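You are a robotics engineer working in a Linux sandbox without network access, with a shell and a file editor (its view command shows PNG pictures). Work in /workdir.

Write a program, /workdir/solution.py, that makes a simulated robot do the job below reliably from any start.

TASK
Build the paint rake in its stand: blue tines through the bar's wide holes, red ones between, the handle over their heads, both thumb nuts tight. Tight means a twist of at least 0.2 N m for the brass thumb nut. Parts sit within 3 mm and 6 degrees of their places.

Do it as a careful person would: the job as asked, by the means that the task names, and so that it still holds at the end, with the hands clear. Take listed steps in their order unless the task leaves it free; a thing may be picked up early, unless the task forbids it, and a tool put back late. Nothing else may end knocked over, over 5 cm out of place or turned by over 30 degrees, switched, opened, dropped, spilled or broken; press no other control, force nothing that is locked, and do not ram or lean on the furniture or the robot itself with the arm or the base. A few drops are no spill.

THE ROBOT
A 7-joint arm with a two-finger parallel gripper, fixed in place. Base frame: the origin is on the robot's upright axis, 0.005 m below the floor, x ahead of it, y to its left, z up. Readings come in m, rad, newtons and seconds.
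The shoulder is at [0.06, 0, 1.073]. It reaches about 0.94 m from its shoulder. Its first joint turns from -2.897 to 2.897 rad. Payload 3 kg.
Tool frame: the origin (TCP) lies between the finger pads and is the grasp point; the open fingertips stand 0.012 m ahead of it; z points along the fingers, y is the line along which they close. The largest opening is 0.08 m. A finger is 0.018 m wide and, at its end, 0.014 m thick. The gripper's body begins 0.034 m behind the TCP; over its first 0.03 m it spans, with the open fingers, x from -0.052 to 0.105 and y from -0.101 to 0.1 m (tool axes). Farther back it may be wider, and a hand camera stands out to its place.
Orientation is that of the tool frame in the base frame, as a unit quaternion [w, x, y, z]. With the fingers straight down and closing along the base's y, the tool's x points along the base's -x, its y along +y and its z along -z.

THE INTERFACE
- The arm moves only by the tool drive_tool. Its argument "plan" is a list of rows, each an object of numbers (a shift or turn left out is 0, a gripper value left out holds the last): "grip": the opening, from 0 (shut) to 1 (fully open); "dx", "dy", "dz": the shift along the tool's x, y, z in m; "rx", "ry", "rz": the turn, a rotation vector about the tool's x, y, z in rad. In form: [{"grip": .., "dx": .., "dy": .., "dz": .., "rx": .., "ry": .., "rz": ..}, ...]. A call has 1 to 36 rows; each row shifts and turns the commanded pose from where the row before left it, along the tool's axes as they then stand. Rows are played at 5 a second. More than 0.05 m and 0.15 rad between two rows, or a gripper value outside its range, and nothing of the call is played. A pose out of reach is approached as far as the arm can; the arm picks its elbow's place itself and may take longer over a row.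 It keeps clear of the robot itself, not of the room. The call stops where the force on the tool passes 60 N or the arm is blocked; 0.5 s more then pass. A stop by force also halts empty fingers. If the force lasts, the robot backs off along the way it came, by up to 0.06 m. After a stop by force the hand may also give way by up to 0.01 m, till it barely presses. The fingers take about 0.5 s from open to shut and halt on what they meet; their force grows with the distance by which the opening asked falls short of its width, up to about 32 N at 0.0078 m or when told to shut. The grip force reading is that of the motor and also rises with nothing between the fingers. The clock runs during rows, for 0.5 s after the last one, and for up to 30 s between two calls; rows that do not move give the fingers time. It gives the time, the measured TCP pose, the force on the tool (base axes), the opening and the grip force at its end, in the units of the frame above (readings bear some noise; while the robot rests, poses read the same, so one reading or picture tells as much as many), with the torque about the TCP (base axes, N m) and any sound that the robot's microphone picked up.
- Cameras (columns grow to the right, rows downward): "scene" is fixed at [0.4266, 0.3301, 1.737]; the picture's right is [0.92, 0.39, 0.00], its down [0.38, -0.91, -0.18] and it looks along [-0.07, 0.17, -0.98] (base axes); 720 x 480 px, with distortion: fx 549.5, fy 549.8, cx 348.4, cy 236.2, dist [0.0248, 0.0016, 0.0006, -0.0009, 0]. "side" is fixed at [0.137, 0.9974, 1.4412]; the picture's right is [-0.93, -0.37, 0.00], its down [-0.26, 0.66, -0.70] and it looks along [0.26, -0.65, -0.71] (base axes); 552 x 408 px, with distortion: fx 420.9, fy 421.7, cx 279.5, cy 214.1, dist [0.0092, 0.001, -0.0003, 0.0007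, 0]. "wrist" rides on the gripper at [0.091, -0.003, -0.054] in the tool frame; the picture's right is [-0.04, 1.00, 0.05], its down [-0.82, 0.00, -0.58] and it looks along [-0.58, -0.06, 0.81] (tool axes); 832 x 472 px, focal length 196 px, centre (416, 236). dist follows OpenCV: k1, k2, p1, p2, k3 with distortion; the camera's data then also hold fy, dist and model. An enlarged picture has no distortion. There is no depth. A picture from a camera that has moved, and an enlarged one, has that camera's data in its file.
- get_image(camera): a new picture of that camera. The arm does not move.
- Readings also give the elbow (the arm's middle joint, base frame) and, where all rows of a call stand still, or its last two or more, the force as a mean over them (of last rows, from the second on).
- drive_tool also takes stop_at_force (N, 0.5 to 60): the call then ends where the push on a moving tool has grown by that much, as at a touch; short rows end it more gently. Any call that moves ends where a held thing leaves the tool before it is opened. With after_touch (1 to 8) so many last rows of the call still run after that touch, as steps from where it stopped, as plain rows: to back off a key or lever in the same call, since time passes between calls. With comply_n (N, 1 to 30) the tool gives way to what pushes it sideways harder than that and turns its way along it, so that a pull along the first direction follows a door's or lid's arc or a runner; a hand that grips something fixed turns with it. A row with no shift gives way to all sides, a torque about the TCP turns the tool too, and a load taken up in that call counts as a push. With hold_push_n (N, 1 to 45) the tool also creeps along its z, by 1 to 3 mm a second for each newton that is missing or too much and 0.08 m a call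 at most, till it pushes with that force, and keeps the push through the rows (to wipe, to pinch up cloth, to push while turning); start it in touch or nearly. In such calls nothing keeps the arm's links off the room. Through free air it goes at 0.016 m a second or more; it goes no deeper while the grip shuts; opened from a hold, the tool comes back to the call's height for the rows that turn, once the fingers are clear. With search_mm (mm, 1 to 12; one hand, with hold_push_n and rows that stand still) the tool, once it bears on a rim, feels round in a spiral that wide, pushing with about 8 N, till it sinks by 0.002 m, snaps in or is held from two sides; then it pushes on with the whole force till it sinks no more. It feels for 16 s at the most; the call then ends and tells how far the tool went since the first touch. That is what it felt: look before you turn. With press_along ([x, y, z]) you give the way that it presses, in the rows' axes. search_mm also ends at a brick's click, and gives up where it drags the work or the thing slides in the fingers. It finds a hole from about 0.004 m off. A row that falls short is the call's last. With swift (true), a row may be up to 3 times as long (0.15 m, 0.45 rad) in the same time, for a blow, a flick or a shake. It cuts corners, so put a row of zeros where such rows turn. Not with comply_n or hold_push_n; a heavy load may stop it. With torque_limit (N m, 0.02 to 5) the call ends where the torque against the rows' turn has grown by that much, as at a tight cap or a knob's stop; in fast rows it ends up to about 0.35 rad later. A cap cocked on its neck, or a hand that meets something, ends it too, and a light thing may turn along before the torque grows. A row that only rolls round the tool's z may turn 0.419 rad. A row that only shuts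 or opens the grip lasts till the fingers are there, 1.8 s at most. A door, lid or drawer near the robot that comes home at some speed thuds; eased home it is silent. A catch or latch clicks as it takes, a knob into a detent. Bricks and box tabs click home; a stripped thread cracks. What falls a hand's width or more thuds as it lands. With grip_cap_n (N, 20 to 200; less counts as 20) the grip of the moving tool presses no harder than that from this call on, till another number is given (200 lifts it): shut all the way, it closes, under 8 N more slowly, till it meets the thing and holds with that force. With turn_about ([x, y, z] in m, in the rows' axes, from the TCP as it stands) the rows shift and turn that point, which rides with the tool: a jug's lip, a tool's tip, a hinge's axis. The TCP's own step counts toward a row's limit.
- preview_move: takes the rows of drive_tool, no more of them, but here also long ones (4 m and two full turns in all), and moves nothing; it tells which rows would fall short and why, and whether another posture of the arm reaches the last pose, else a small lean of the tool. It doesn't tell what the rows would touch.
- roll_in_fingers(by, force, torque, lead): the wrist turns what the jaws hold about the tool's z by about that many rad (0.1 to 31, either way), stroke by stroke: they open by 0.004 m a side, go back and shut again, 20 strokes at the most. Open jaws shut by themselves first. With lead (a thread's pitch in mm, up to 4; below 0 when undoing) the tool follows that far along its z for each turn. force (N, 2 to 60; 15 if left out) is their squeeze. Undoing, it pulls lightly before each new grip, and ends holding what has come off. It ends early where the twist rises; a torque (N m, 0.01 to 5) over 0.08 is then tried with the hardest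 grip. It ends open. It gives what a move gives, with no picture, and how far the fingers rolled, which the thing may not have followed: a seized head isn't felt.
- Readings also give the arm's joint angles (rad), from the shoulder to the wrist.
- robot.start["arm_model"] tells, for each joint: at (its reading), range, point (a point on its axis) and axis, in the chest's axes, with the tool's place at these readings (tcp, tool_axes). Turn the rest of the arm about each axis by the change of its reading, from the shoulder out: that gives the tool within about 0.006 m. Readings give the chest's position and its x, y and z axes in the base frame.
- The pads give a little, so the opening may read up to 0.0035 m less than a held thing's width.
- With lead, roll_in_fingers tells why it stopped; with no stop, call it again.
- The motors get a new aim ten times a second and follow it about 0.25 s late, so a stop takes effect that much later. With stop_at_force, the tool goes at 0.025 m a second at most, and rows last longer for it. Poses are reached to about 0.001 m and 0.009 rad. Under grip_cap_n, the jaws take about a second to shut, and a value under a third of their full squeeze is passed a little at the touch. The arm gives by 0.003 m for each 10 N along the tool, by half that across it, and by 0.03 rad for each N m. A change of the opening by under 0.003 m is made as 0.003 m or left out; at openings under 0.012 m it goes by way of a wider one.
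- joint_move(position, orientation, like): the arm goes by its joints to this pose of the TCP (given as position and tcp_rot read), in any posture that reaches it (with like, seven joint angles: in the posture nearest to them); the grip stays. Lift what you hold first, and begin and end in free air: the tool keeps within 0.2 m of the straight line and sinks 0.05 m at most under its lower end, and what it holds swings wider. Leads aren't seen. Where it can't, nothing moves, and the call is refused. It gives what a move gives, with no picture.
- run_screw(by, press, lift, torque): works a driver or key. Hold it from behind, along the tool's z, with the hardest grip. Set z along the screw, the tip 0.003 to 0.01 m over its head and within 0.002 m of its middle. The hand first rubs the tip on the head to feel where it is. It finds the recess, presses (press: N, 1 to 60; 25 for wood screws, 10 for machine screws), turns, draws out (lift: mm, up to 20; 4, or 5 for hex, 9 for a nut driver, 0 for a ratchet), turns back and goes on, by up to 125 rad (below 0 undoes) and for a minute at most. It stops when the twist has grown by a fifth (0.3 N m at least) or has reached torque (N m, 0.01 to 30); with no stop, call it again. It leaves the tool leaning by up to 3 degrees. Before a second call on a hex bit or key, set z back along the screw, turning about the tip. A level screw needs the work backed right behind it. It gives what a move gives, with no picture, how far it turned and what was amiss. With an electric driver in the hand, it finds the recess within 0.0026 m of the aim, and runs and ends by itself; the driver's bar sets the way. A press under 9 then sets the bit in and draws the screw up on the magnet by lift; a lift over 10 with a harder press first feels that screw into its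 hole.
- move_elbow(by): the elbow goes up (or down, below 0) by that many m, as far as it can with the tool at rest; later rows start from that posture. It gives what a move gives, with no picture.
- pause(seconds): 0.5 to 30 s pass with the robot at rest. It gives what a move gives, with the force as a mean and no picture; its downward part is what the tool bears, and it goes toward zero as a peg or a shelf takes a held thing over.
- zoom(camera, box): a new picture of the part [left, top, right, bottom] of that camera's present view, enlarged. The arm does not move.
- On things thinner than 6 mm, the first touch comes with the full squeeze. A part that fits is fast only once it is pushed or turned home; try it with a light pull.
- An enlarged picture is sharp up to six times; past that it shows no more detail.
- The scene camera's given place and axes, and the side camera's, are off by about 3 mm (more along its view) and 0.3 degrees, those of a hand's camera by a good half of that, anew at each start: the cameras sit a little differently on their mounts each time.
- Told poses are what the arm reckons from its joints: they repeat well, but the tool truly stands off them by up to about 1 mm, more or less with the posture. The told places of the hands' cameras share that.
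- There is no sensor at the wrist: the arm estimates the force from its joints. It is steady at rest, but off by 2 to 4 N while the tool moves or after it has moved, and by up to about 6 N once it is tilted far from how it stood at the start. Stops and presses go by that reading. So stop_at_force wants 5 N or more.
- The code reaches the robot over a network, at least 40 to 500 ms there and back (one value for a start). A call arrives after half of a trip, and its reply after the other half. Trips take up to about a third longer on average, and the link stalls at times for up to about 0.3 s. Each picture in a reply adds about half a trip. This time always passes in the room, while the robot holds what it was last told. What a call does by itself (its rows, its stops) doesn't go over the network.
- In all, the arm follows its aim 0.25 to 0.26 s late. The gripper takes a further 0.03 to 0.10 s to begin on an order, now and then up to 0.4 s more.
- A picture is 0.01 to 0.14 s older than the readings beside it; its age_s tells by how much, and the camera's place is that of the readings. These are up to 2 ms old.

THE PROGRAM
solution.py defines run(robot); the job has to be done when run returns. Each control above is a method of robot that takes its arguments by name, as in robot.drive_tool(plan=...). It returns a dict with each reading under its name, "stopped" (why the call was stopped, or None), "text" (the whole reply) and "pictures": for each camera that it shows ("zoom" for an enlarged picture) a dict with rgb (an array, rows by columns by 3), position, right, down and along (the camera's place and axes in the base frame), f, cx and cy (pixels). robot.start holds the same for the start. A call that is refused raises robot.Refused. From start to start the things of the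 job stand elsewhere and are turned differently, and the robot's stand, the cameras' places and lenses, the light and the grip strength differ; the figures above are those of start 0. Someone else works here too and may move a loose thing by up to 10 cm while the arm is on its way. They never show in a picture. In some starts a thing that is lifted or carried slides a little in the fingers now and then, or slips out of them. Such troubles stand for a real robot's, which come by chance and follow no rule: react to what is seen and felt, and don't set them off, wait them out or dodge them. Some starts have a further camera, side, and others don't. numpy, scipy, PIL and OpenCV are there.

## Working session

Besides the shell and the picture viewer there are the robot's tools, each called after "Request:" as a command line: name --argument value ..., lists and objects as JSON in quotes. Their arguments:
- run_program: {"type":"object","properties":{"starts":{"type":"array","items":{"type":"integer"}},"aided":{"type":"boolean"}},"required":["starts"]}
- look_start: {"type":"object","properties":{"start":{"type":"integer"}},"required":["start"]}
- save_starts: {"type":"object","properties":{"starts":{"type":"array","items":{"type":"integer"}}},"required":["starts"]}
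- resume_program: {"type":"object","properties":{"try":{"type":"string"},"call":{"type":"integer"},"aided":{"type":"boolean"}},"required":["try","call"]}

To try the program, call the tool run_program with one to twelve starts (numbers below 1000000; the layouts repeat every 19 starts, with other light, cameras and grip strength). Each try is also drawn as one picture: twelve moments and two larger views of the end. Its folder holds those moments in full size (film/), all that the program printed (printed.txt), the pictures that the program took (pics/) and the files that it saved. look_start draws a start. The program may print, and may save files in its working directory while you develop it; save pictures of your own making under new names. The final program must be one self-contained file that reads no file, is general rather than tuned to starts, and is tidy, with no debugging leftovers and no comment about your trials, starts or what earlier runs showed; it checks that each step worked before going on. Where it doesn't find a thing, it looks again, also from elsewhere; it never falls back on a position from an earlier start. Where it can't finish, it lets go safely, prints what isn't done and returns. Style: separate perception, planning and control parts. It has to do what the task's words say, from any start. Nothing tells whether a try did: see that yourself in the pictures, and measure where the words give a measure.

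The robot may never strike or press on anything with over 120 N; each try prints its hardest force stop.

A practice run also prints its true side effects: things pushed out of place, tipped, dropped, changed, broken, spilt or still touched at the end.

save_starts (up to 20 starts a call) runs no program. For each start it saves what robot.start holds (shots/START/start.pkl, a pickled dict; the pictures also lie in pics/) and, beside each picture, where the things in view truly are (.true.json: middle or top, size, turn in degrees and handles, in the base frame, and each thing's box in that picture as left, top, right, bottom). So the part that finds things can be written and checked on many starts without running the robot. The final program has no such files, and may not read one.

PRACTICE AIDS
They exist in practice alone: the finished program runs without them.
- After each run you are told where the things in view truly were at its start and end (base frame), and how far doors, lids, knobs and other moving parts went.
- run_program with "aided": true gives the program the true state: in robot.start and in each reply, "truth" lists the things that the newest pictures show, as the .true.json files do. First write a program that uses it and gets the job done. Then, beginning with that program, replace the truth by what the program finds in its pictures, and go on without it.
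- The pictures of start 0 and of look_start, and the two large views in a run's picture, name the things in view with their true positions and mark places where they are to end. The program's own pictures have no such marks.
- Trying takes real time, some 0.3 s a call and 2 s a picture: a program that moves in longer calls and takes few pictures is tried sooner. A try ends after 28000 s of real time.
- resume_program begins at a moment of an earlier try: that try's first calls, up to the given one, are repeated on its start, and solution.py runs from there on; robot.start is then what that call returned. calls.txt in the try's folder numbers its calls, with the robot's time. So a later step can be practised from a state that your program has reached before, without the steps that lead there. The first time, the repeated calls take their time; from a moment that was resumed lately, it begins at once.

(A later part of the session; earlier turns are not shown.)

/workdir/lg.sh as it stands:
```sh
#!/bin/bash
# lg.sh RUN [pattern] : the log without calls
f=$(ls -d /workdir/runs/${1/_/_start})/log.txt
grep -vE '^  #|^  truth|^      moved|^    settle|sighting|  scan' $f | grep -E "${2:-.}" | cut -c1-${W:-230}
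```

```bash
cd /workdir; W=200 ./lg.sh 014_1 | head -75; tail -1 runs/014_start1/log.txt
```

```text
STEP finding the parts at call 2 real 1 cpu 0
bar [pic 2 rec 0] <bar [453.6  330.31 832.69] yaw 122.04 tilt 0.0 sup 0.00>
calibrated [-0.84 -3.18  3.04] [4.47 0.95 0.91] <bar [452.93 329.19 823.71] yaw 121.89 tilt 0.0 sup 0.79> [100.24 100.24  96.31]
survey [pic 1 rec 8] <stand [572.97 329.18 823.71] yaw 117.34 tilt 0.0 sup 0.72> <handle [610.64  62.16 823.71] yaw 117.76 tilt 0.0 sup 0.98> <block [412.74 520.94 823.71] yaw 128.04 tilt 0.0 sup 0.84
inspect stand [pic 10 rec 9] <stand [572.21 329.73 823.71] yaw 117.07 tilt 0.0 sup 0.64>
clutter 8866 7784
STEP the bar in the stand at call 27 real 29 cpu 8
inspect bar [pic 14 rec 13] <bar [452.9  329.17 823.71] yaw 121.90 tilt 0.0 sup 0.98>
      option <[458.2  320.66 837.35] [157.36 -87.4    0.  ]> 46.07 stretch 424.23 room 20.81 cost 4.58
  last look [pic 15 rec 14] <bar [452.94 329.2  823.7 ] yaw 121.91 tilt 0.0 sup 0.93> [ 0.03  0.04 -0.17]
  in hand [pic 16 rec 15] <bar [522.82 304.55 899.7 ] yaw 117.15 tilt 0.2 sup 0.97> [-10.05   0.    13.33] [-10.31  -0.14  12.9 ] [-0.31 -0.03 -0.01]
  stand again [pic 16 rec 16] <stand [571.94 329.89 823.3 ] yaw 117.01 tilt 0.0 sup 0.64> [-0.29  0.14 -0.16]
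  down [ 0.07 -0.11  3.93]
  in hand [pic 17 rec 17] <bar [572.33 329.71 876.02] yaw 116.92 tilt 0.1 sup 0.96> [-10.31  -0.14  12.9 ] [-10.34  -0.09  16.34] [-0.37  0.09 -0.  ]
  track stand [pic 18 rec 18] <stand [571.91 329.8  823.47] yaw 117.07 tilt 0.0 sup 0.69>
  track bar [pic 18 rec 19] <bar [572.05 329.6  876.46] yaw 116.93 tilt 0.0 sup 0.97> [-0.26  0.02 -0.33]
bar seated <bar [572.11 329.62 876.44] yaw 116.93 tilt 0.2 sup 0.97> -0.24
STEP tine 1 (blue) at call 48 real 56 cpu 9
inspect block [pic 19 rec 20] <block [413.26 521.57 823.71] yaw 127.99 tilt 0.0 sup 0.99>
stock [pic 20 rec 21] <block [413.26 521.58 823.24] yaw 127.97 tilt 0.0 sup 0.99> {(-40, -22, 50): 'red', (-40, 22, 50): 'red', (0, -22, 50): 'red', (0, 22, 50): 'blue', (40, -22, 50): 'blue', (40, 22
      option <[395.88 508.01 884.39] [  57.01 -170.73   -0.  ]> 24 stretch 521.33 room 6.90 cost 9.34
  last look [pic 21 rec 22] <head [396.31 508.23 871.39] yaw 127.97 tilt 0.0 sup 0.96> [ 0.43  0.22 -0.01]
  in hand [pic 22 rec 23] <blue [540.05 391.49 944.57] yaw 116.88 tilt 0.7 sup 0.92> [ 0.    0.   13.32] [ 0.01 -0.15 12.92] [-0.14  0.43 -0.  ]
  track bar [pic 22 rec 24] <bar [572.22 329.33 876.7 ] yaw 116.94 tilt 0.0 sup 1.00> [-0.31 -0.03  0.24]
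  tine down [ 0.09  0.77 -0.4 ]
tine set [pic 23 rec 25] <head [540.89 392.57 889.33] yaw 116.94 tilt 0.0 sup 0.94> [ 0.4  -0.72 -0.85]
STEP tine 2 (red) at call 65 real 77 cpu 9
      option <[420.55 476.41 884.39] [ 111.98 -140.93   -0.  ]> 24 stretch 509.79 room 1.00 cost 100.90
  last look [pic 24 rec 26] <head [420.82 476.25 871.35] yaw 127.97 tilt 0.0 sup 0.95> [ 0.27 -0.16 -0.04]
  in hand [pic 25 rec 27] <red [552.89 366.82 944.93] yaw 116.87 tilt 0.4 sup 0.96> [ 0.    0.   13.05] [ 0.05 -0.13 12.55] [-0.31  0.05 -0.  ]
  track bar [pic 25 rec 28] <bar [572.67 329.61 876.58] yaw 117.04 tilt 0.0 sup 1.00> [ 0.04 -0.52 -0.11]
  tine down [-0.03 -0.15  0.09]
tine set [pic 26 rec 29] <head [552.01 366.52 889.51] yaw 117.04 tilt 0.0 sup 0.94> [ 0.16  1.62 -0.56]
STEP tine 3 (red) at call 82 real 97 cpu 9
      option <[371.21 539.62 884.39] [153.51 -94.     0.  ]> 24 stretch 535.25 room 1.00 cost 99.50
  last look [pic 27 rec 30] <head [371.64 539.68 871.37] yaw 127.97 tilt 0.0 sup 0.97> [ 0.43  0.06 -0.02]
  in hand [pic 28 rec 31] <red [566.79 342.23 944.07] yaw 117.20 tilt 0.6 sup 0.92> [ 0.    0.   13.23] [ 0.02 -0.07 13.09] [-0.03  0.29 -0.  ]
  track bar [pic 28 rec 32] <bar [571.7  329.15 876.53] yaw 117.01 tilt 0.0 sup 0.99> [ 0.03  1.07 -0.05]
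  tine down [-0.48  1.02 -0.3 ]
tine set [pic 29 rec 33] <head [565.2  342.02 889.32] yaw 117.01 tilt 0.0 sup 0.94> [ 0.39 -0.06 -0.7 ]
STEP tine 4 (red) at call 96 real 114 cpu 10
      option <[455.32 503.54 884.39] [  26.61 -178.02   -0.  ]> 24 stretch 552.49 room -1.61 cost 182.46
  last look [pic 30 rec 34] <head [456.91 503.19 871.44] yaw 127.97 tilt 0.0 sup 0.97> [ 1.59 -0.35  0.04]
  in hand [pic 31 rec 35] <red [578.19 316.54 944.07] yaw 116.93 tilt 0.6 sup 0.92> [ 0.   -0.   13.86] [ 0.05 -0.13 13.67] [-0.06  0.39 -0.  ]
  track bar [pic 31 rec 36] <bar [571.77 328.96 876.49] yaw 117.04 tilt 0.0 sup 1.00> [-0.2   0.02 -0.04]
  tine down [ 0.36  0.34 -0.15]
tine set [pic 32 rec 37] <head [578.66 316.67 888.99] yaw 117.04 tilt 0.0 sup 0.94> [-0.05 -0.56 -0.99]
STEP tine 5 (red) at call 110 real 133 cpu 10
      option <[430.65 535.15 884.39] [ 35.82 176.4    0.  ]> 24 stretch 563.27 room -1.61 cost 183.86
  last look [pic 33 rec 38] <head [432.16 534.7  871.4 ] yaw 127.97 tilt 0.0 sup 0.96> [ 1.51 -0.45  0.  ]
  in hand [pic 34 rec 39] <red [591.53 291.49 944.25] yaw 117.13 tilt 0.3 sup 0.96> [-0.   0.  13.3] [-0.   -0.18 12.24] [-0.09 -0.28  0.  ]
  track bar [pic 34 rec 40] <bar [572.2  329.   876.39] yaw 117.09 tilt 0.0 sup 0.97> [-0.17 -0.41 -0.1 ]
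  tine down [0.53 0.43 0.59]
tine set [pic 35 rec 41] <head [591.99 292.25 889.55] yaw 117.09 tilt 0.0 sup 0.93> [ 0.37 -0.88 -0.32]
STEP tine 6 (blue) at call 124 real 151 cpu 10
      option <[405.98 566.76 884.39] [  57.24 -170.65   -0.  ]> 24 stretch 576.31 room 1.00 cost 102.29
  last look [pic 36 rec 42] <head [408.07 566.73 871.39] yaw 127.97 tilt 0.0 sup 0.98> [ 2.1  -0.03  0.  ]
  in hand [pic 37 rec 43] <blue [604.9  266.33 941.76] yaw 117.15 tilt 0.5 sup 0.95> [-0.    0.   13.41] [-0.12 -0.21 14.23] [-0.17  0.22 -0.  ]
  track bar [pic 37 rec 44] <bar [572.39 329.19 876.39] yaw 117.18 tilt 0.0 sup 1.00> [ 0.08 -0.25 -0.  ]
  tine down [0.79 0.3  0.51]
tine set [pic 38 rec 45] <head [605.12 267.32 889.31] yaw 117.18 tilt 0.0 sup 0.80> [ 0.19 -0.85 -0.56]
TROUBLE tine 6 (blue) the tine is not in its hole
inspect block [pic 39 rec 46] <block [415.15 520.64 823.24] yaw 127.30 tilt 0.0 sup 1.00>
stock [pic 40 rec 47] <block [415.15 520.64 823.23] yaw 127.30 tilt 0.0 sup 1.00> {(-40, -22, 50): None, (-40, 22, 50): None, (0, -22, 50): None, (0, 22, 50): None, (40, -22, 50): None, (40, 22, 50): 
TROUBLE tine 6 (blue) there is no blue tine in the block
inspect block [pic 41 rec 48] <block [415.19 520.68 823.23] yaw 127.34 tilt 0.0 sup 1.00>
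stock [pic 42 rec 49] <block [415.2  520.67 823.36] yaw 127.34 tilt 0.0 sup 1.00> {(-40, -22, 50): None, (-40, 22, 50): None, (0, -22, 50): None, (0, 22, 50): None, (40, -22, 50): None, (40, 22, 50): 
TROUBLE tine 6 (blue) there is no blue tine in the block
inspect block [pic 43 rec 50] <block [415.3  520.81 823.36] yaw 127.36 tilt 0.0 sup 1.00>
stock [pic 44 rec 51] <block [415.31 520.79 823.5 ] yaw 127.36 tilt 0.0 sup 1.00> {(-40, -22, 50): None, (-40, 22, 50): None, (0, -22, 50): None, (0, 22, 50): None, (40, -22, 50): None, (40, 22, 50): 
TROUBLE tine 6 (blue) there is no blue tine in the block
inspect block [pic 45 rec 52] <block [415.24 520.64 823.5 ] yaw 127.36 tilt 0.0 sup 1.00>
stock [pic 46 rec 53] <block [415.23 520.65 823.27] yaw 127.36 tilt 0.0 sup 1.00> {(-40, -22, 50): None, (-40, 22, 50): None, (0, -22, 50): None, (0, 22, 50): None, (40, -22, 50): None, (40, 22, 50): 
TROUBLE tine 6 (blue) there is no blue tine in the block
END real 186.79 pics 47
END real 186.79 pics 47
```

```bash
cd /workdir && W=210 ./lg.sh 014_15 | sed -n '/STEP the handle/,$p' | head -90; tail -1 runs/014_start15/log.txt
```

```text
STEP the handle at call 137 real 162 cpu 11
  track stand [pic 39 rec 46] <stand [591.22 516.61 719.12] yaw 164.54 tilt 0.0 sup 0.69>
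  track bar [pic 39 rec 47] <bar [590.58 517.43 770.85] yaw 164.56 tilt 0.0 sup 0.96> [-0.11  0.13 -0.14]
inspect handle [pic 40 rec 48] <handle [731.26 284.23 719.34] yaw 150.96 tilt 0.0 sup 0.98>
      option <[744.46 276.98 747.09] [174.25 -45.12   0.  ]> 34.31 stretch 661.16 room 60.71 cost 5.80
  last look [pic 41 rec 49] <handle [731.08 284.61 719.26] yaw 150.95 tilt 0.0 sup 0.96> [-0.26  0.35  0.23]
  in hand [pic 42 rec 50] <handle [576.12 464.5  830.79] yaw 164.29 tilt 0.1 sup 0.99> [-15.16  -0.    27.67] [-14.87   0.05  28.29] [ 0.03 -0.09  0.04]
  track bar [pic 42 rec 51] <bar [590.49 517.56 771.09] yaw 164.44 tilt 0.0 sup 0.88> [ 0.12 -0.11  0.24]
  down [ 1.01  0.24 -0.98]
  in hand [pic 43 rec 52] <handle [590.72 518.01 796.46] yaw 164.42 tilt 0.7 sup 0.86> [-14.87   0.05  28.29] [-15.45   0.3   26.69] [-0.04  0.68  0.17]
  track stand [pic 44 rec 53] <stand [591.29 516.44 719.36] yaw 164.52 tilt 0.0 sup 0.66>
  track bar [pic 44 rec 54] <bar [590.76 517.27 770.9 ] yaw 164.56 tilt 0.0 sup 0.89> [-0.34  0.21 -0.19]
handle seated [pic 44 rec 55] <handle [591.53 518.08 794.9 ] yaw 164.51 tilt 0.1 sup 0.90> [-0.52 -0.98 -0.49]
STEP the first nut at call 156 real 187 cpu 11
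inspect nut [pic 45 rec 56] <nut [795.03 451.26 719.34] yaw 2.16 tilt 0.0 sup 0.84>
      option <[792.95 431.   736.13] [170.59  -6.63  52.77]> 79.84 stretch 706.91 room 5.89 cost 26.96
  last look [pic 46 rec 57] <nut [795.27 451.66 720.06] yaw 2.16 tilt 0.0 sup 0.95> [ 0.77  0.72 -0.08]
      option <[713.67 294.5  735.15] [170.61  -6.25  52.52]> 37.20 stretch 576.83 room 59.99 cost 0.00
inspect nut [pic 47 rec 58] <nut [712.48 294.41 719.26] yaw 0.00 tilt 0.0 sup 0.98>
      option <[712.42 294.38 732.5 ] [ 109.03 -143.23   -0.  ]> 39.84 stretch 641.80 room 100.00 cost 0.00
  last look [pic 48 rec 59] <nut [712.73 294.53 719.5 ] yaw -0.00 tilt 0.0 sup 0.95> [ 0.3   0.14 -0.  ]
  in hand [pic 49 rec 60] <nut [688.05 490.17 838.81] yaw 40.42 tilt 0.4 sup 0.94> [ 0. -0. 13.] [ 0.08 -0.   13.35] [ 0.37  0.14 -0.  ]
  in hand [pic 50 rec 61] <nut [688.07 490.36 838.49] yaw 108.61 tilt 0.1 sup 0.95> [ 0.08 -0.   13.35] [ 0.13 -0.04 13.33] [ 0.55  0.21 -0.  ]
  stud [pic 49 rec 62] <stud [688.45 490.29 770.87] yaw 164.56 tilt 0.0 sup 0.96> [-0.36  0.1  -0.03]
  stud [pic 50 rec 63] <stud [688.45 490.29 770.87] yaw 164.56 tilt 0.0 sup 0.96>
  nut down [-0.21 -0.3  -8.19]
    stroke 1.50 twist 0.10
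  nut on stud [pic 51 rec 64] <nut [688.25 490.25 807.67] yaw 0.00 tilt 0.0 sup 0.93> gap 4.76 [ 0.15 -0.17 12.24]
    stroke 4.60 twist 0.00
    stroke 4.60 twist 0.03
    stroke 4.60 twist 0.00
    stroke 4.42 twist -0.04
  nut on stud [pic 52 rec 65] <nut [688.1  490.4  805.16] yaw 0.00 tilt 0.0 sup 0.94> gap 2.24 [ 0.1   0.04 13.79]
    stroke 4.60 twist -0.02
    stroke 3.21 twist 0.00
  nut on stud [pic 53 rec 66] <nut [687.85 490.66 803.99] yaw 0.00 tilt 0.0 sup 0.95> gap 1.07 [ 0.56 -0.06 14.17]
STEP the second nut at call 215 real 310 cpu 14
inspect nut [pic 54 rec 67] <nut [826.31 401.43 719.34] yaw 0.00 tilt 0.0 sup 0.91>
      option <[825.99 401.26 735.78] [-148.27  -53.45  -54.12]> 39.84 stretch 705.49 room 20.98 cost 10.50
  last look [pic 55 rec 68] <nut [826.71 402.57 719.76] yaw -0.00 tilt 0.0 sup 0.96> [ 0.72  1.31 -0.04]
      option <[677.98 314.51 735.4 ] [-148.14  -53.69  -54.36]> 37.50 stretch 546.65 room 99.11 cost 0.00
TROUBLE the second nut a move was cut short
inspect nut [pic 57 rec 69] <nut [846.48 345.59 719.34] yaw 30.85 tilt 0.0 sup 0.65>
      option <[847.17 345.89 734.33] [-167.85  -17.23  -51.92]> 39.84 stretch 705.92 room 57.43 cost 9.00
  last look [pic 58 rec 70] <nut [848.58 347.23 718.4 ] yaw 30.85 tilt 0.0 sup 0.87> [1.41 1.34 0.05]
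      option <[713.57 294.58 735.16] [-167.98  -17.15  -51.99]> 37.50 stretch 571.23 room 71.83 cost 0.00
inspect nut [pic 59 rec 71] <nut [713.27 294.21 719.26] yaw 0.00 tilt 0.0 sup 0.97>
      option <[713.55 294.37 731.02] [ 109.03 -143.23   -0.  ]> 39.84 stretch 643.11 room 100.00 cost 0.00
  last look [pic 60 rec 72] <nut [713.5  293.79 717.94] yaw 0.00 tilt 0.0 sup 0.68> [-0.05 -0.58 -0.08]
  in hand [pic 61 rec 73] <nut [494.94 547.08 839.34] yaw 40.18 tilt 9.1 sup 0.79> [-0.   -0.   13.66] [-2.9   0.07 12.94] [-0.21 -8.98  0.  ]
  in hand [pic 62 rec 74] <nut [493.54 542.68 838.73] yaw 108.75 tilt 12.3 sup 0.68> [-2.9   0.07 12.94] [-0.54  0.07 12.98] [-0.25  3.32  0.02]
  stud [pic 61 rec 75] <stud [492.07 544.77 770.58] yaw 164.56 tilt 0.0 sup 0.97> [-0.29  0.31 -0.32]
  stud [pic 62 rec 76] <stud [492.07 544.77 770.58] yaw 164.56 tilt 0.0 sup 0.97>
  nut down [ 0.2  -0.35 -1.4 ]
  in hand [pic 63 rec 77] <nut [492.15 545.79 823.67] yaw 108.85 tilt 0.3 sup 0.72> [-0.54  0.07 12.98] [-1.52  0.1  13.42] [-0.42  3.26 -0.01]
  nut down [-0.2  -0.24 -1.79]
  in hand [pic 64 rec 78] <nut [493.99 544.88 824.43] yaw 109.33 tilt 1.2 sup 0.71> [-1.52  0.1  13.42] [-0.49  0.1  12.91] [-0.48  4.55  0.03]
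  nut down [ 0.75  0.28 -1.1 ]
  in hand [pic 65 rec 79] <nut [491.1  545.41 824.15] yaw 109.35 tilt 3.2 sup 0.73> [-0.49  0.1  12.91] [-0.44  0.06 12.77] [-0.44  7.48  0.01]
  nut down [ 0.28  0.58 -1.07]
  in hand [pic 66 rec 80] <nut [490.88 544.42 824.37] yaw 109.16 tilt 1.4 sup 0.73> [-0.44  0.06 12.77] [-0.4   0.   12.67] [-0.5   9.2   0.01]
  nut down [ 0.34  0.18 -8.62]
    stroke 1.50 twist -0.07
  nut on stud [pic 67 rec 81] <nut [488.21 540.76 807.39] yaw 0.00 tilt 0.0 sup 0.61> gap 4.48 [ 4.15 -0.5  11.18]
    stroke 2.31 twist 0.00
    stroke 2.30 twist 0.04
    stroke 2.31 twist 0.00
    stroke 2.30 twist -0.01
    stroke 2.31 twist 0.00
    stroke 2.31 twist 0.01
    stroke 2.30 twist -0.05
    stroke 2.09 twist 0.01
  nut on stud [pic 68 rec 82] <nut [489.89 540.66 802.42] yaw 0.00 tilt 0.0 sup 0.52> gap -0.49 [ 0.55  0.56 17.7 ]
TROUBLE the second nut the nut is not on its stud
inspect nut [pic 71 rec 83] None <nut [519.   558.22 719.34] yaw 4.33 tilt 0.0 sup 0.61>
inspect nut [pic 74 rec 84] None <nut [518.89 558.18 719.34] yaw 4.33 tilt 0.0 sup 0.59>
inspect nut [pic 77 rec 85] None <nut [518.91 558.23 719.34] yaw 98.60 tilt 0.0 sup 0.59>
inspect nut [pic 79 rec 86] None <nut [527.02 626.73 719.34] yaw 136.26 tilt 0.0 sup 0.68>
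inspect nut [pic 81 rec 87] None <nut [519.1  557.96 719.34] yaw 0.00 tilt 0.0 sup 0.73>
inspect nut [pic 84 rec 88] None <nut [518.93 558.12 719.34] yaw 4.33 tilt 0.0 sup 0.59>
inspect nut [pic 87 rec 89] None <nut [518.83 558.13 719.34] yaw 4.33 tilt 0.0 sup 0.59>
TROUBLE the second nut the nut was not found
inspect nut [pic 90 rec 90] None <nut [518.95 558.2  719.34] yaw 4.33 tilt 0.0 sup 0.59>
inspect nut [pic 93 rec 91] None <nut [518.88 558.16 719.34] yaw 4.33 tilt 0.0 sup 0.59>
inspect nut [pic 96 rec 92] None <nut [518.84 558.23 719.34] yaw 0.00 tilt 0.0 sup 0.58>
inspect nut [pic 98 rec 93] None <nut [527.65 626.55 719.34] yaw 136.29 tilt 0.0 sup 0.73>
inspect nut [pic 100 rec 94] None <nut [519.16 558.01 719.34] yaw 91.87 tilt 0.0 sup 0.73>
inspect nut [pic 103 rec 95] None <nut [518.92 558.14 719.34] yaw 4.33 tilt 0.0 sup 0.59>
inspect nut [pic 106 rec 96] None <nut [518.81 558.14 719.34] yaw 4.33 tilt 0.0 sup 0.59>
TROUBLE the second nut the nut was not found
END real 629.33 pics 126
```

```bash
cd /workdir && wc -l src/*.py && cat build.sh && cat src/00* 2>/dev/null; cat src/10_geometry.py src/20_shapes.py
```

```text
   87 src/10_geometry.py
  208 src/20_shapes.py
  171 src/30_fit.py
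  183 src/40_detect.py
   69 src/45_measure.py
  180 src/50_planning.py
  135 src/60_control.py
  153 src/65_bench.py
  378 src/70_job.py
 1564 total
#!/bin/bash
# build.sh dev [extra files] | final
cd /workdir
if [ "$1" = final ]; then cat src/*.py | grep -vE '^\s*trace\(' > solution.py
else shift; cat src/*.py "$@" dev/tracer.py > solution.py; fi
python3 -c "import ast;ast.parse(open('/workdir/solution.py').read())"
"""Builds the paint rake in its stand: bar, six tines, handle, two thumb nuts.

Perception fits solid models of the parts to the pictures, planning turns the
parts' poses into poses of the tool, and control moves the arm and checks every
step by sight and by touch.  All lengths in this file are millimetres; the class
Robot converts them.
"""
from dataclasses import dataclass, field, replace
from functools import partial
from itertools import chain, product

import cv2
import numpy as np
from scipy.fft import fft2, ifft2
from scipy.ndimage import gaussian_filter1d
from scipy.spatial import KDTree
from scipy.spatial.transform import Rotation

# =============================================================================
# Geometry
# =============================================================================

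X, Y, Z = np.eye(3)


def turn(vector):
    """Rotation matrix of a rotation vector."""
    return cv2.Rodrigues(np.asarray(vector, float))[0]


def turn_vector(matrix):
    return Rotation.from_matrix(matrix).as_rotvec()


def unit(v):
    return v / np.maximum(np.linalg.norm(v, axis=-1, keepdims=True), 1e-12)


def length(v):
    return float(np.linalg.norm(v))


def heading(yaw):
    return np.array([np.cos(yaw), np.sin(yaw), 0.0])


def wrap(angle, period=2 * np.pi):
    return (angle + period / 2) % period - period / 2


@dataclass(frozen=True)
class Pose:
    R: np.ndarray = field(default_factory=lambda: np.eye(3))
    p: np.ndarray = field(default_factory=lambda: np.zeros(3))

    def __matmul__(self, other):
        return Pose(self.R @ other.R, self.R @ other.p + self.p)

    def __call__(self, points):
        return np.asarray(points, float) @ self.R.T + self.p

    def inverse(self):
        return Pose(self.R.T, -self.R.T @ self.p)

    def shifted(self, by):
        return Pose(self.R, self.p + by)

    def at_height(self, z):
        return Pose(self.R, np.array([self.p[0], self.p[1], z]))

    def nudged(self, step):
        """Shifted by step[:3] and turned by step[3:6] in its own axes."""
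        return self @ Pose(turn(step[3:6]), np.asarray(step[:3], float))

    @property
    def yaw(self):
        return float(np.arctan2(self.R[1, 0], self.R[0, 0]))

    @property
    def tilt(self):
        return float(np.arccos(np.clip(self.R[2, 2], -1, 1)))


def upright(position, yaw):
    return Pose(turn(Z * yaw), np.array(position, float))


# =============================================================================
# Perception: models of the parts
# =============================================================================

class Box:
    """A solid block.  Its outline leaves out `margin` at each end of an edge."""

    def __init__(self, xs, ys, zs, weight=1.0, margin=1.5):
        self.low, self.high = np.sort(np.array([xs, ys, zs], float)).T
        self.weight = weight
        points, tangents = [], []
        for axis in range(3):
            span = self.high[axis] - self.low[axis]
            count = int(np.clip(span / 3, 2, 30))
            along = np.linspace(self.low[axis] + margin, self.high[axis] - margin, count)
            for corner in self.corners():
                if corner[axis] == self.low[axis]:
                    edge = np.tile(corner, (count, 1))
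                    edge[:, axis] = along
                    points.append(edge)
                    tangents.append(np.tile(np.eye(3)[axis], (count, 1)))
        self.edges = np.vstack(points), np.vstack(tangents)

    def corners(self):
        return np.array(np.meshgrid(*zip(self.low, self.high))).reshape(3, -1).T

    def outline(self, eye):
        return self.edges

    def hides(self, points, eye):
        enter, leave = slab(points, eye - points, self.low + 0.05, self.high - 0.05)
        return np.maximum(enter.max(1), 0) < np.minimum(leave.min(1), 1)


class Cylinder:
    """A solid upright cylinder or cone.  `rims` tells which of its ends show an edge."""

    def __init__(self, x, radii, zs, weight=1.0, rims=(0, 1)):
        self.centre, self.radii, self.zs = X * x, np.ones(2) * radii, zs
        self.weight, self.rims = weight, rims

    def ring(self, end):
        return circle(self.centre + Z * self.zs[end], self.radii[end])

    def corners(self):
        return np.vstack([self.ring(end)[0] for end in (0, 1)])

    def outline(self, eye):
        low, high = self.zs
        flare = (self.radii[1] - self.radii[0]) / (high - low)
        sight = eye - self.centre
        cosine = (self.radii[0] + flare * (sight[2] - low)) / max(length(sight[:2]), 1e-6)
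        spread = np.arccos(np.clip(cosine, -1, 1))
        count = int(np.clip((high - low) / 1.5, 3, 16)) if abs(cosine) < 1 else 0
        rises = (high - low) * np.linspace(0.15, 0.85, count)
        lines = [self.ring(end) for end in self.rims]
        for angle in np.arctan2(sight[1], sight[0]) + np.array([-spread, spread]):
            spoke = heading(angle)
            foot, slope = self.centre + Z * low + self.radii[0] * spoke, Z + flare * spoke
            lines.append((foot + np.outer(rises, slope), np.tile(slope, (count, 1))))
        return tuple(np.vstack(column) for column in zip(*lines))

    def hides(self, points, eye):
        start, ray = points - self.centre, eye - points
        a = (ray[:, :2] ** 2).sum(1) + 1e-9
        b = (start[:, :2] * ray[:, :2]).sum(1)
        c = (start[:, :2] ** 2).sum(1) - (self.radii.min() - 0.05) ** 2
        root = np.sqrt(np.maximum(b * b - a * c, 0))
        enter, leave = slab(start[:, 2], ray[:, 2], self.zs[0] + 0.05, self.zs[1] - 0.05)
        enter, leave = np.maximum(enter, (-b - root) / a), np.minimum(leave, (-b + root) / a)
        return np.maximum(enter, 0) < np.minimum(leave, 1)


class Ring:
    """A round edge in a level face, such as the rim of a hole."""

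    def __init__(self, x, radius, z, weight=1.5):
        self.edge, self.weight = circle(np.array([x, 0, z], float), radius), weight

    def corners(self):
        return self.edge[0]

    def outline(self, eye):
        return self.edge

    def hides(self, points, eye):
        return np.zeros(len(points), bool)


def slab(start, ray, low, high):
    """Where rays enter and leave the space between two planes."""
    ray = np.where(np.abs(ray) < 1e-9, 1e-9, ray)
    first, second = (low - start) / ray, (high - start) / ray
    return np.minimum(first, second), np.maximum(first, second)


def circle(centre, radius):
    angles = np.linspace(0, 2 * np.pi, int(np.clip(5 * radius, 16, 48)), endpoint=False)
    spokes = np.column_stack([np.cos(angles), np.sin(angles), 0 * angles])
    return centre + radius * spokes, np.cross(Z, spokes)


# The kit's proportions.  Its true size, across and in height, is measured.
HOLE_XS = (-70, -42, -14, 14, 42, 70)
STUD_XS = (-100, 100)
BAR_WIDTH, BAR_TOP, STUD_TOP = 30, 14, 48
FOOT_TOP, SEAT, STAND_TOP = 8, 55, 64
GRIP_WIDTH, PLATE_TOP, GRIP_TOP = 18, 8, 40
HEAD_RADIUS, HEAD_TOP, SHAFT = 6.5, 12, 44
NUT_RADIUS, NUT_TOP = 12.7, 14
NUT_SEAT = BAR_TOP + HEAD_TOP + PLATE_TOP
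BLOCK_TOP = 50
BLOCK_SEATS = [(x, y, BLOCK_TOP) for x in (-40, 0, 40) for y in (-22, 22)]
SHAFT_RADII = {"red": 2, "blue": 4}


def tine_colour(x):
    """Blue tines go through the bar's wide holes."""
    return "blue" if abs(x) == max(HOLE_XS) else "red"


def stud_shape(x, foot, weight):
    return [Cylinder(x, 3, (foot, STUD_TOP - 3), weight, rims=()),
            Cylinder(x, (3, 1.9), (STUD_TOP - 3, STUD_TOP), weight / 2, rims=(1,))]


def tine_shape(radius):
    return HEAD + [Cylinder(0, radius, (6 - SHAFT, 0), rims=()),
                   Cylinder(0, (0.3 * radius, radius), (-SHAFT, 6 - SHAFT), 2, rims=(0,))]


HEAD = [Cylinder(0, HEAD_RADIUS, (0, HEAD_TOP - 1.2)), Ring(0, 5.6, HEAD_TOP, 0.6)]
STAND = [Box((-130.7, 130.7), (-34.8, 34.8), (0, FOOT_TOP), margin=3)] + [
    solid for end in (-1, 1) for solid in (
        Box((end * 95, end * 126.5), (-21, 21), (FOOT_TOP, SEAT)),
        Box((end * 121, end * 126.5), (-21, 21), (SEAT, STAND_TOP)),
        Box((end * 95, end * 121), (-21, -17.6), (SEAT, STAND_TOP)),
        Box((end * 95, end * 121), (17.6, 21), (SEAT, STAND_TOP)))]

SHAPES = {
    "bar": [Box((-120, 120), (-15, 15), (0, BAR_TOP))]
    + [solid for x in STUD_XS for solid in stud_shape(x, BAR_TOP, 0.5)]
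    + [Ring(x, SHAFT_RADII[tine_colour(x)] + 0.35, BAR_TOP) for x in HOLE_XS],
    "handle": [Box((-120, 120), (-15, 15), (0, PLATE_TOP)),
               Box((-50, 50), (-9, 9), (PLATE_TOP, GRIP_TOP), weight=0.01, margin=8)]
    + [Ring(x, 3.75, PLATE_TOP) for x in STUD_XS],
    "stand": STAND,
    "loaded stand": STAND + [Box((-120, 120), (-15, 15), (SEAT, SEAT + BAR_TOP))],
    "block": [Box((-57.5, 57.5), (-40, 40), (0, BLOCK_TOP))],
    "nut": [Cylinder(0, NUT_RADIUS, (1.2, NUT_TOP - 1.2), 0.15, rims=(0,)),
            Ring(0, 12, NUT_TOP, 1), Ring(0, 3.3, NUT_TOP)],
    "stud": stud_shape(0, NUT_SEAT, 1),
    "head": HEAD,
    **{colour: tine_shape(radius) for colour, radius in SHAFT_RADII.items()},
}


@dataclass(frozen=True)
class Part:
    """A model at a pose.  `support` is the share of its outline that the pictures show."""
    shape: list
    pose: Pose
    scale: np.ndarray
    support: float = 0.0

    def at(self, points):
        return self.pose(np.asarray(points, float) * self.scale)

    def local(self, points):
        return self.pose.inverse()(points) / self.scale

    def corners(self):
        return self.at(np.vstack([solid.corners() for solid in self.shape]))

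    def hull(self):
        """Points all along the part's edges."""
        return np.vstack([self.corners()] + [self.at(solid.outline(1000 * X)[0]) for solid in self.shape])

    def carrying(self, kind, point):
        """A part of another kind as it would sit at a point of this one."""
        return Part(SHAPES[kind], Pose(self.pose.R, self.at(point)), self.scale)

    def hides(self, points, eye):
        points, eye = self.local(points), self.local(eye)
        return np.any([solid.hides(points, eye) for solid in self.shape], axis=0)

    def placed(self, pose):
        return replace(self, pose=pose)

    def nudged(self, step):
        """step: a shift, a turn, and the growth across and in height."""
        return replace(self, pose=self.pose.nudged(step), scale=self.scale * (1 + step[[6, 6, 7]]))


FINGERTIP = 12


def hand_model(tool, opening):
    """The palm, the box on its back and the fingers."""
    half = opening / 2
    shape = [Box((-20, 20), (-101, 101), (-60, -34)), Box((-27, 27), (-101, 101), (-150, -60)),
             Box((-52, -20), (-16, 16), (-150, -43))]
    for side in (-1, 1):
        for inner, outer, zs in ((0, 14, (-5, FINGERTIP)), (9, 20, (-14, -5)), (12, 26, (-34, -14))):
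            shape.append(Box((-10, 10), (side * (half + inner), side * (half + outer)), zs))
    return Part(shape, tool, np.ones(3))
```

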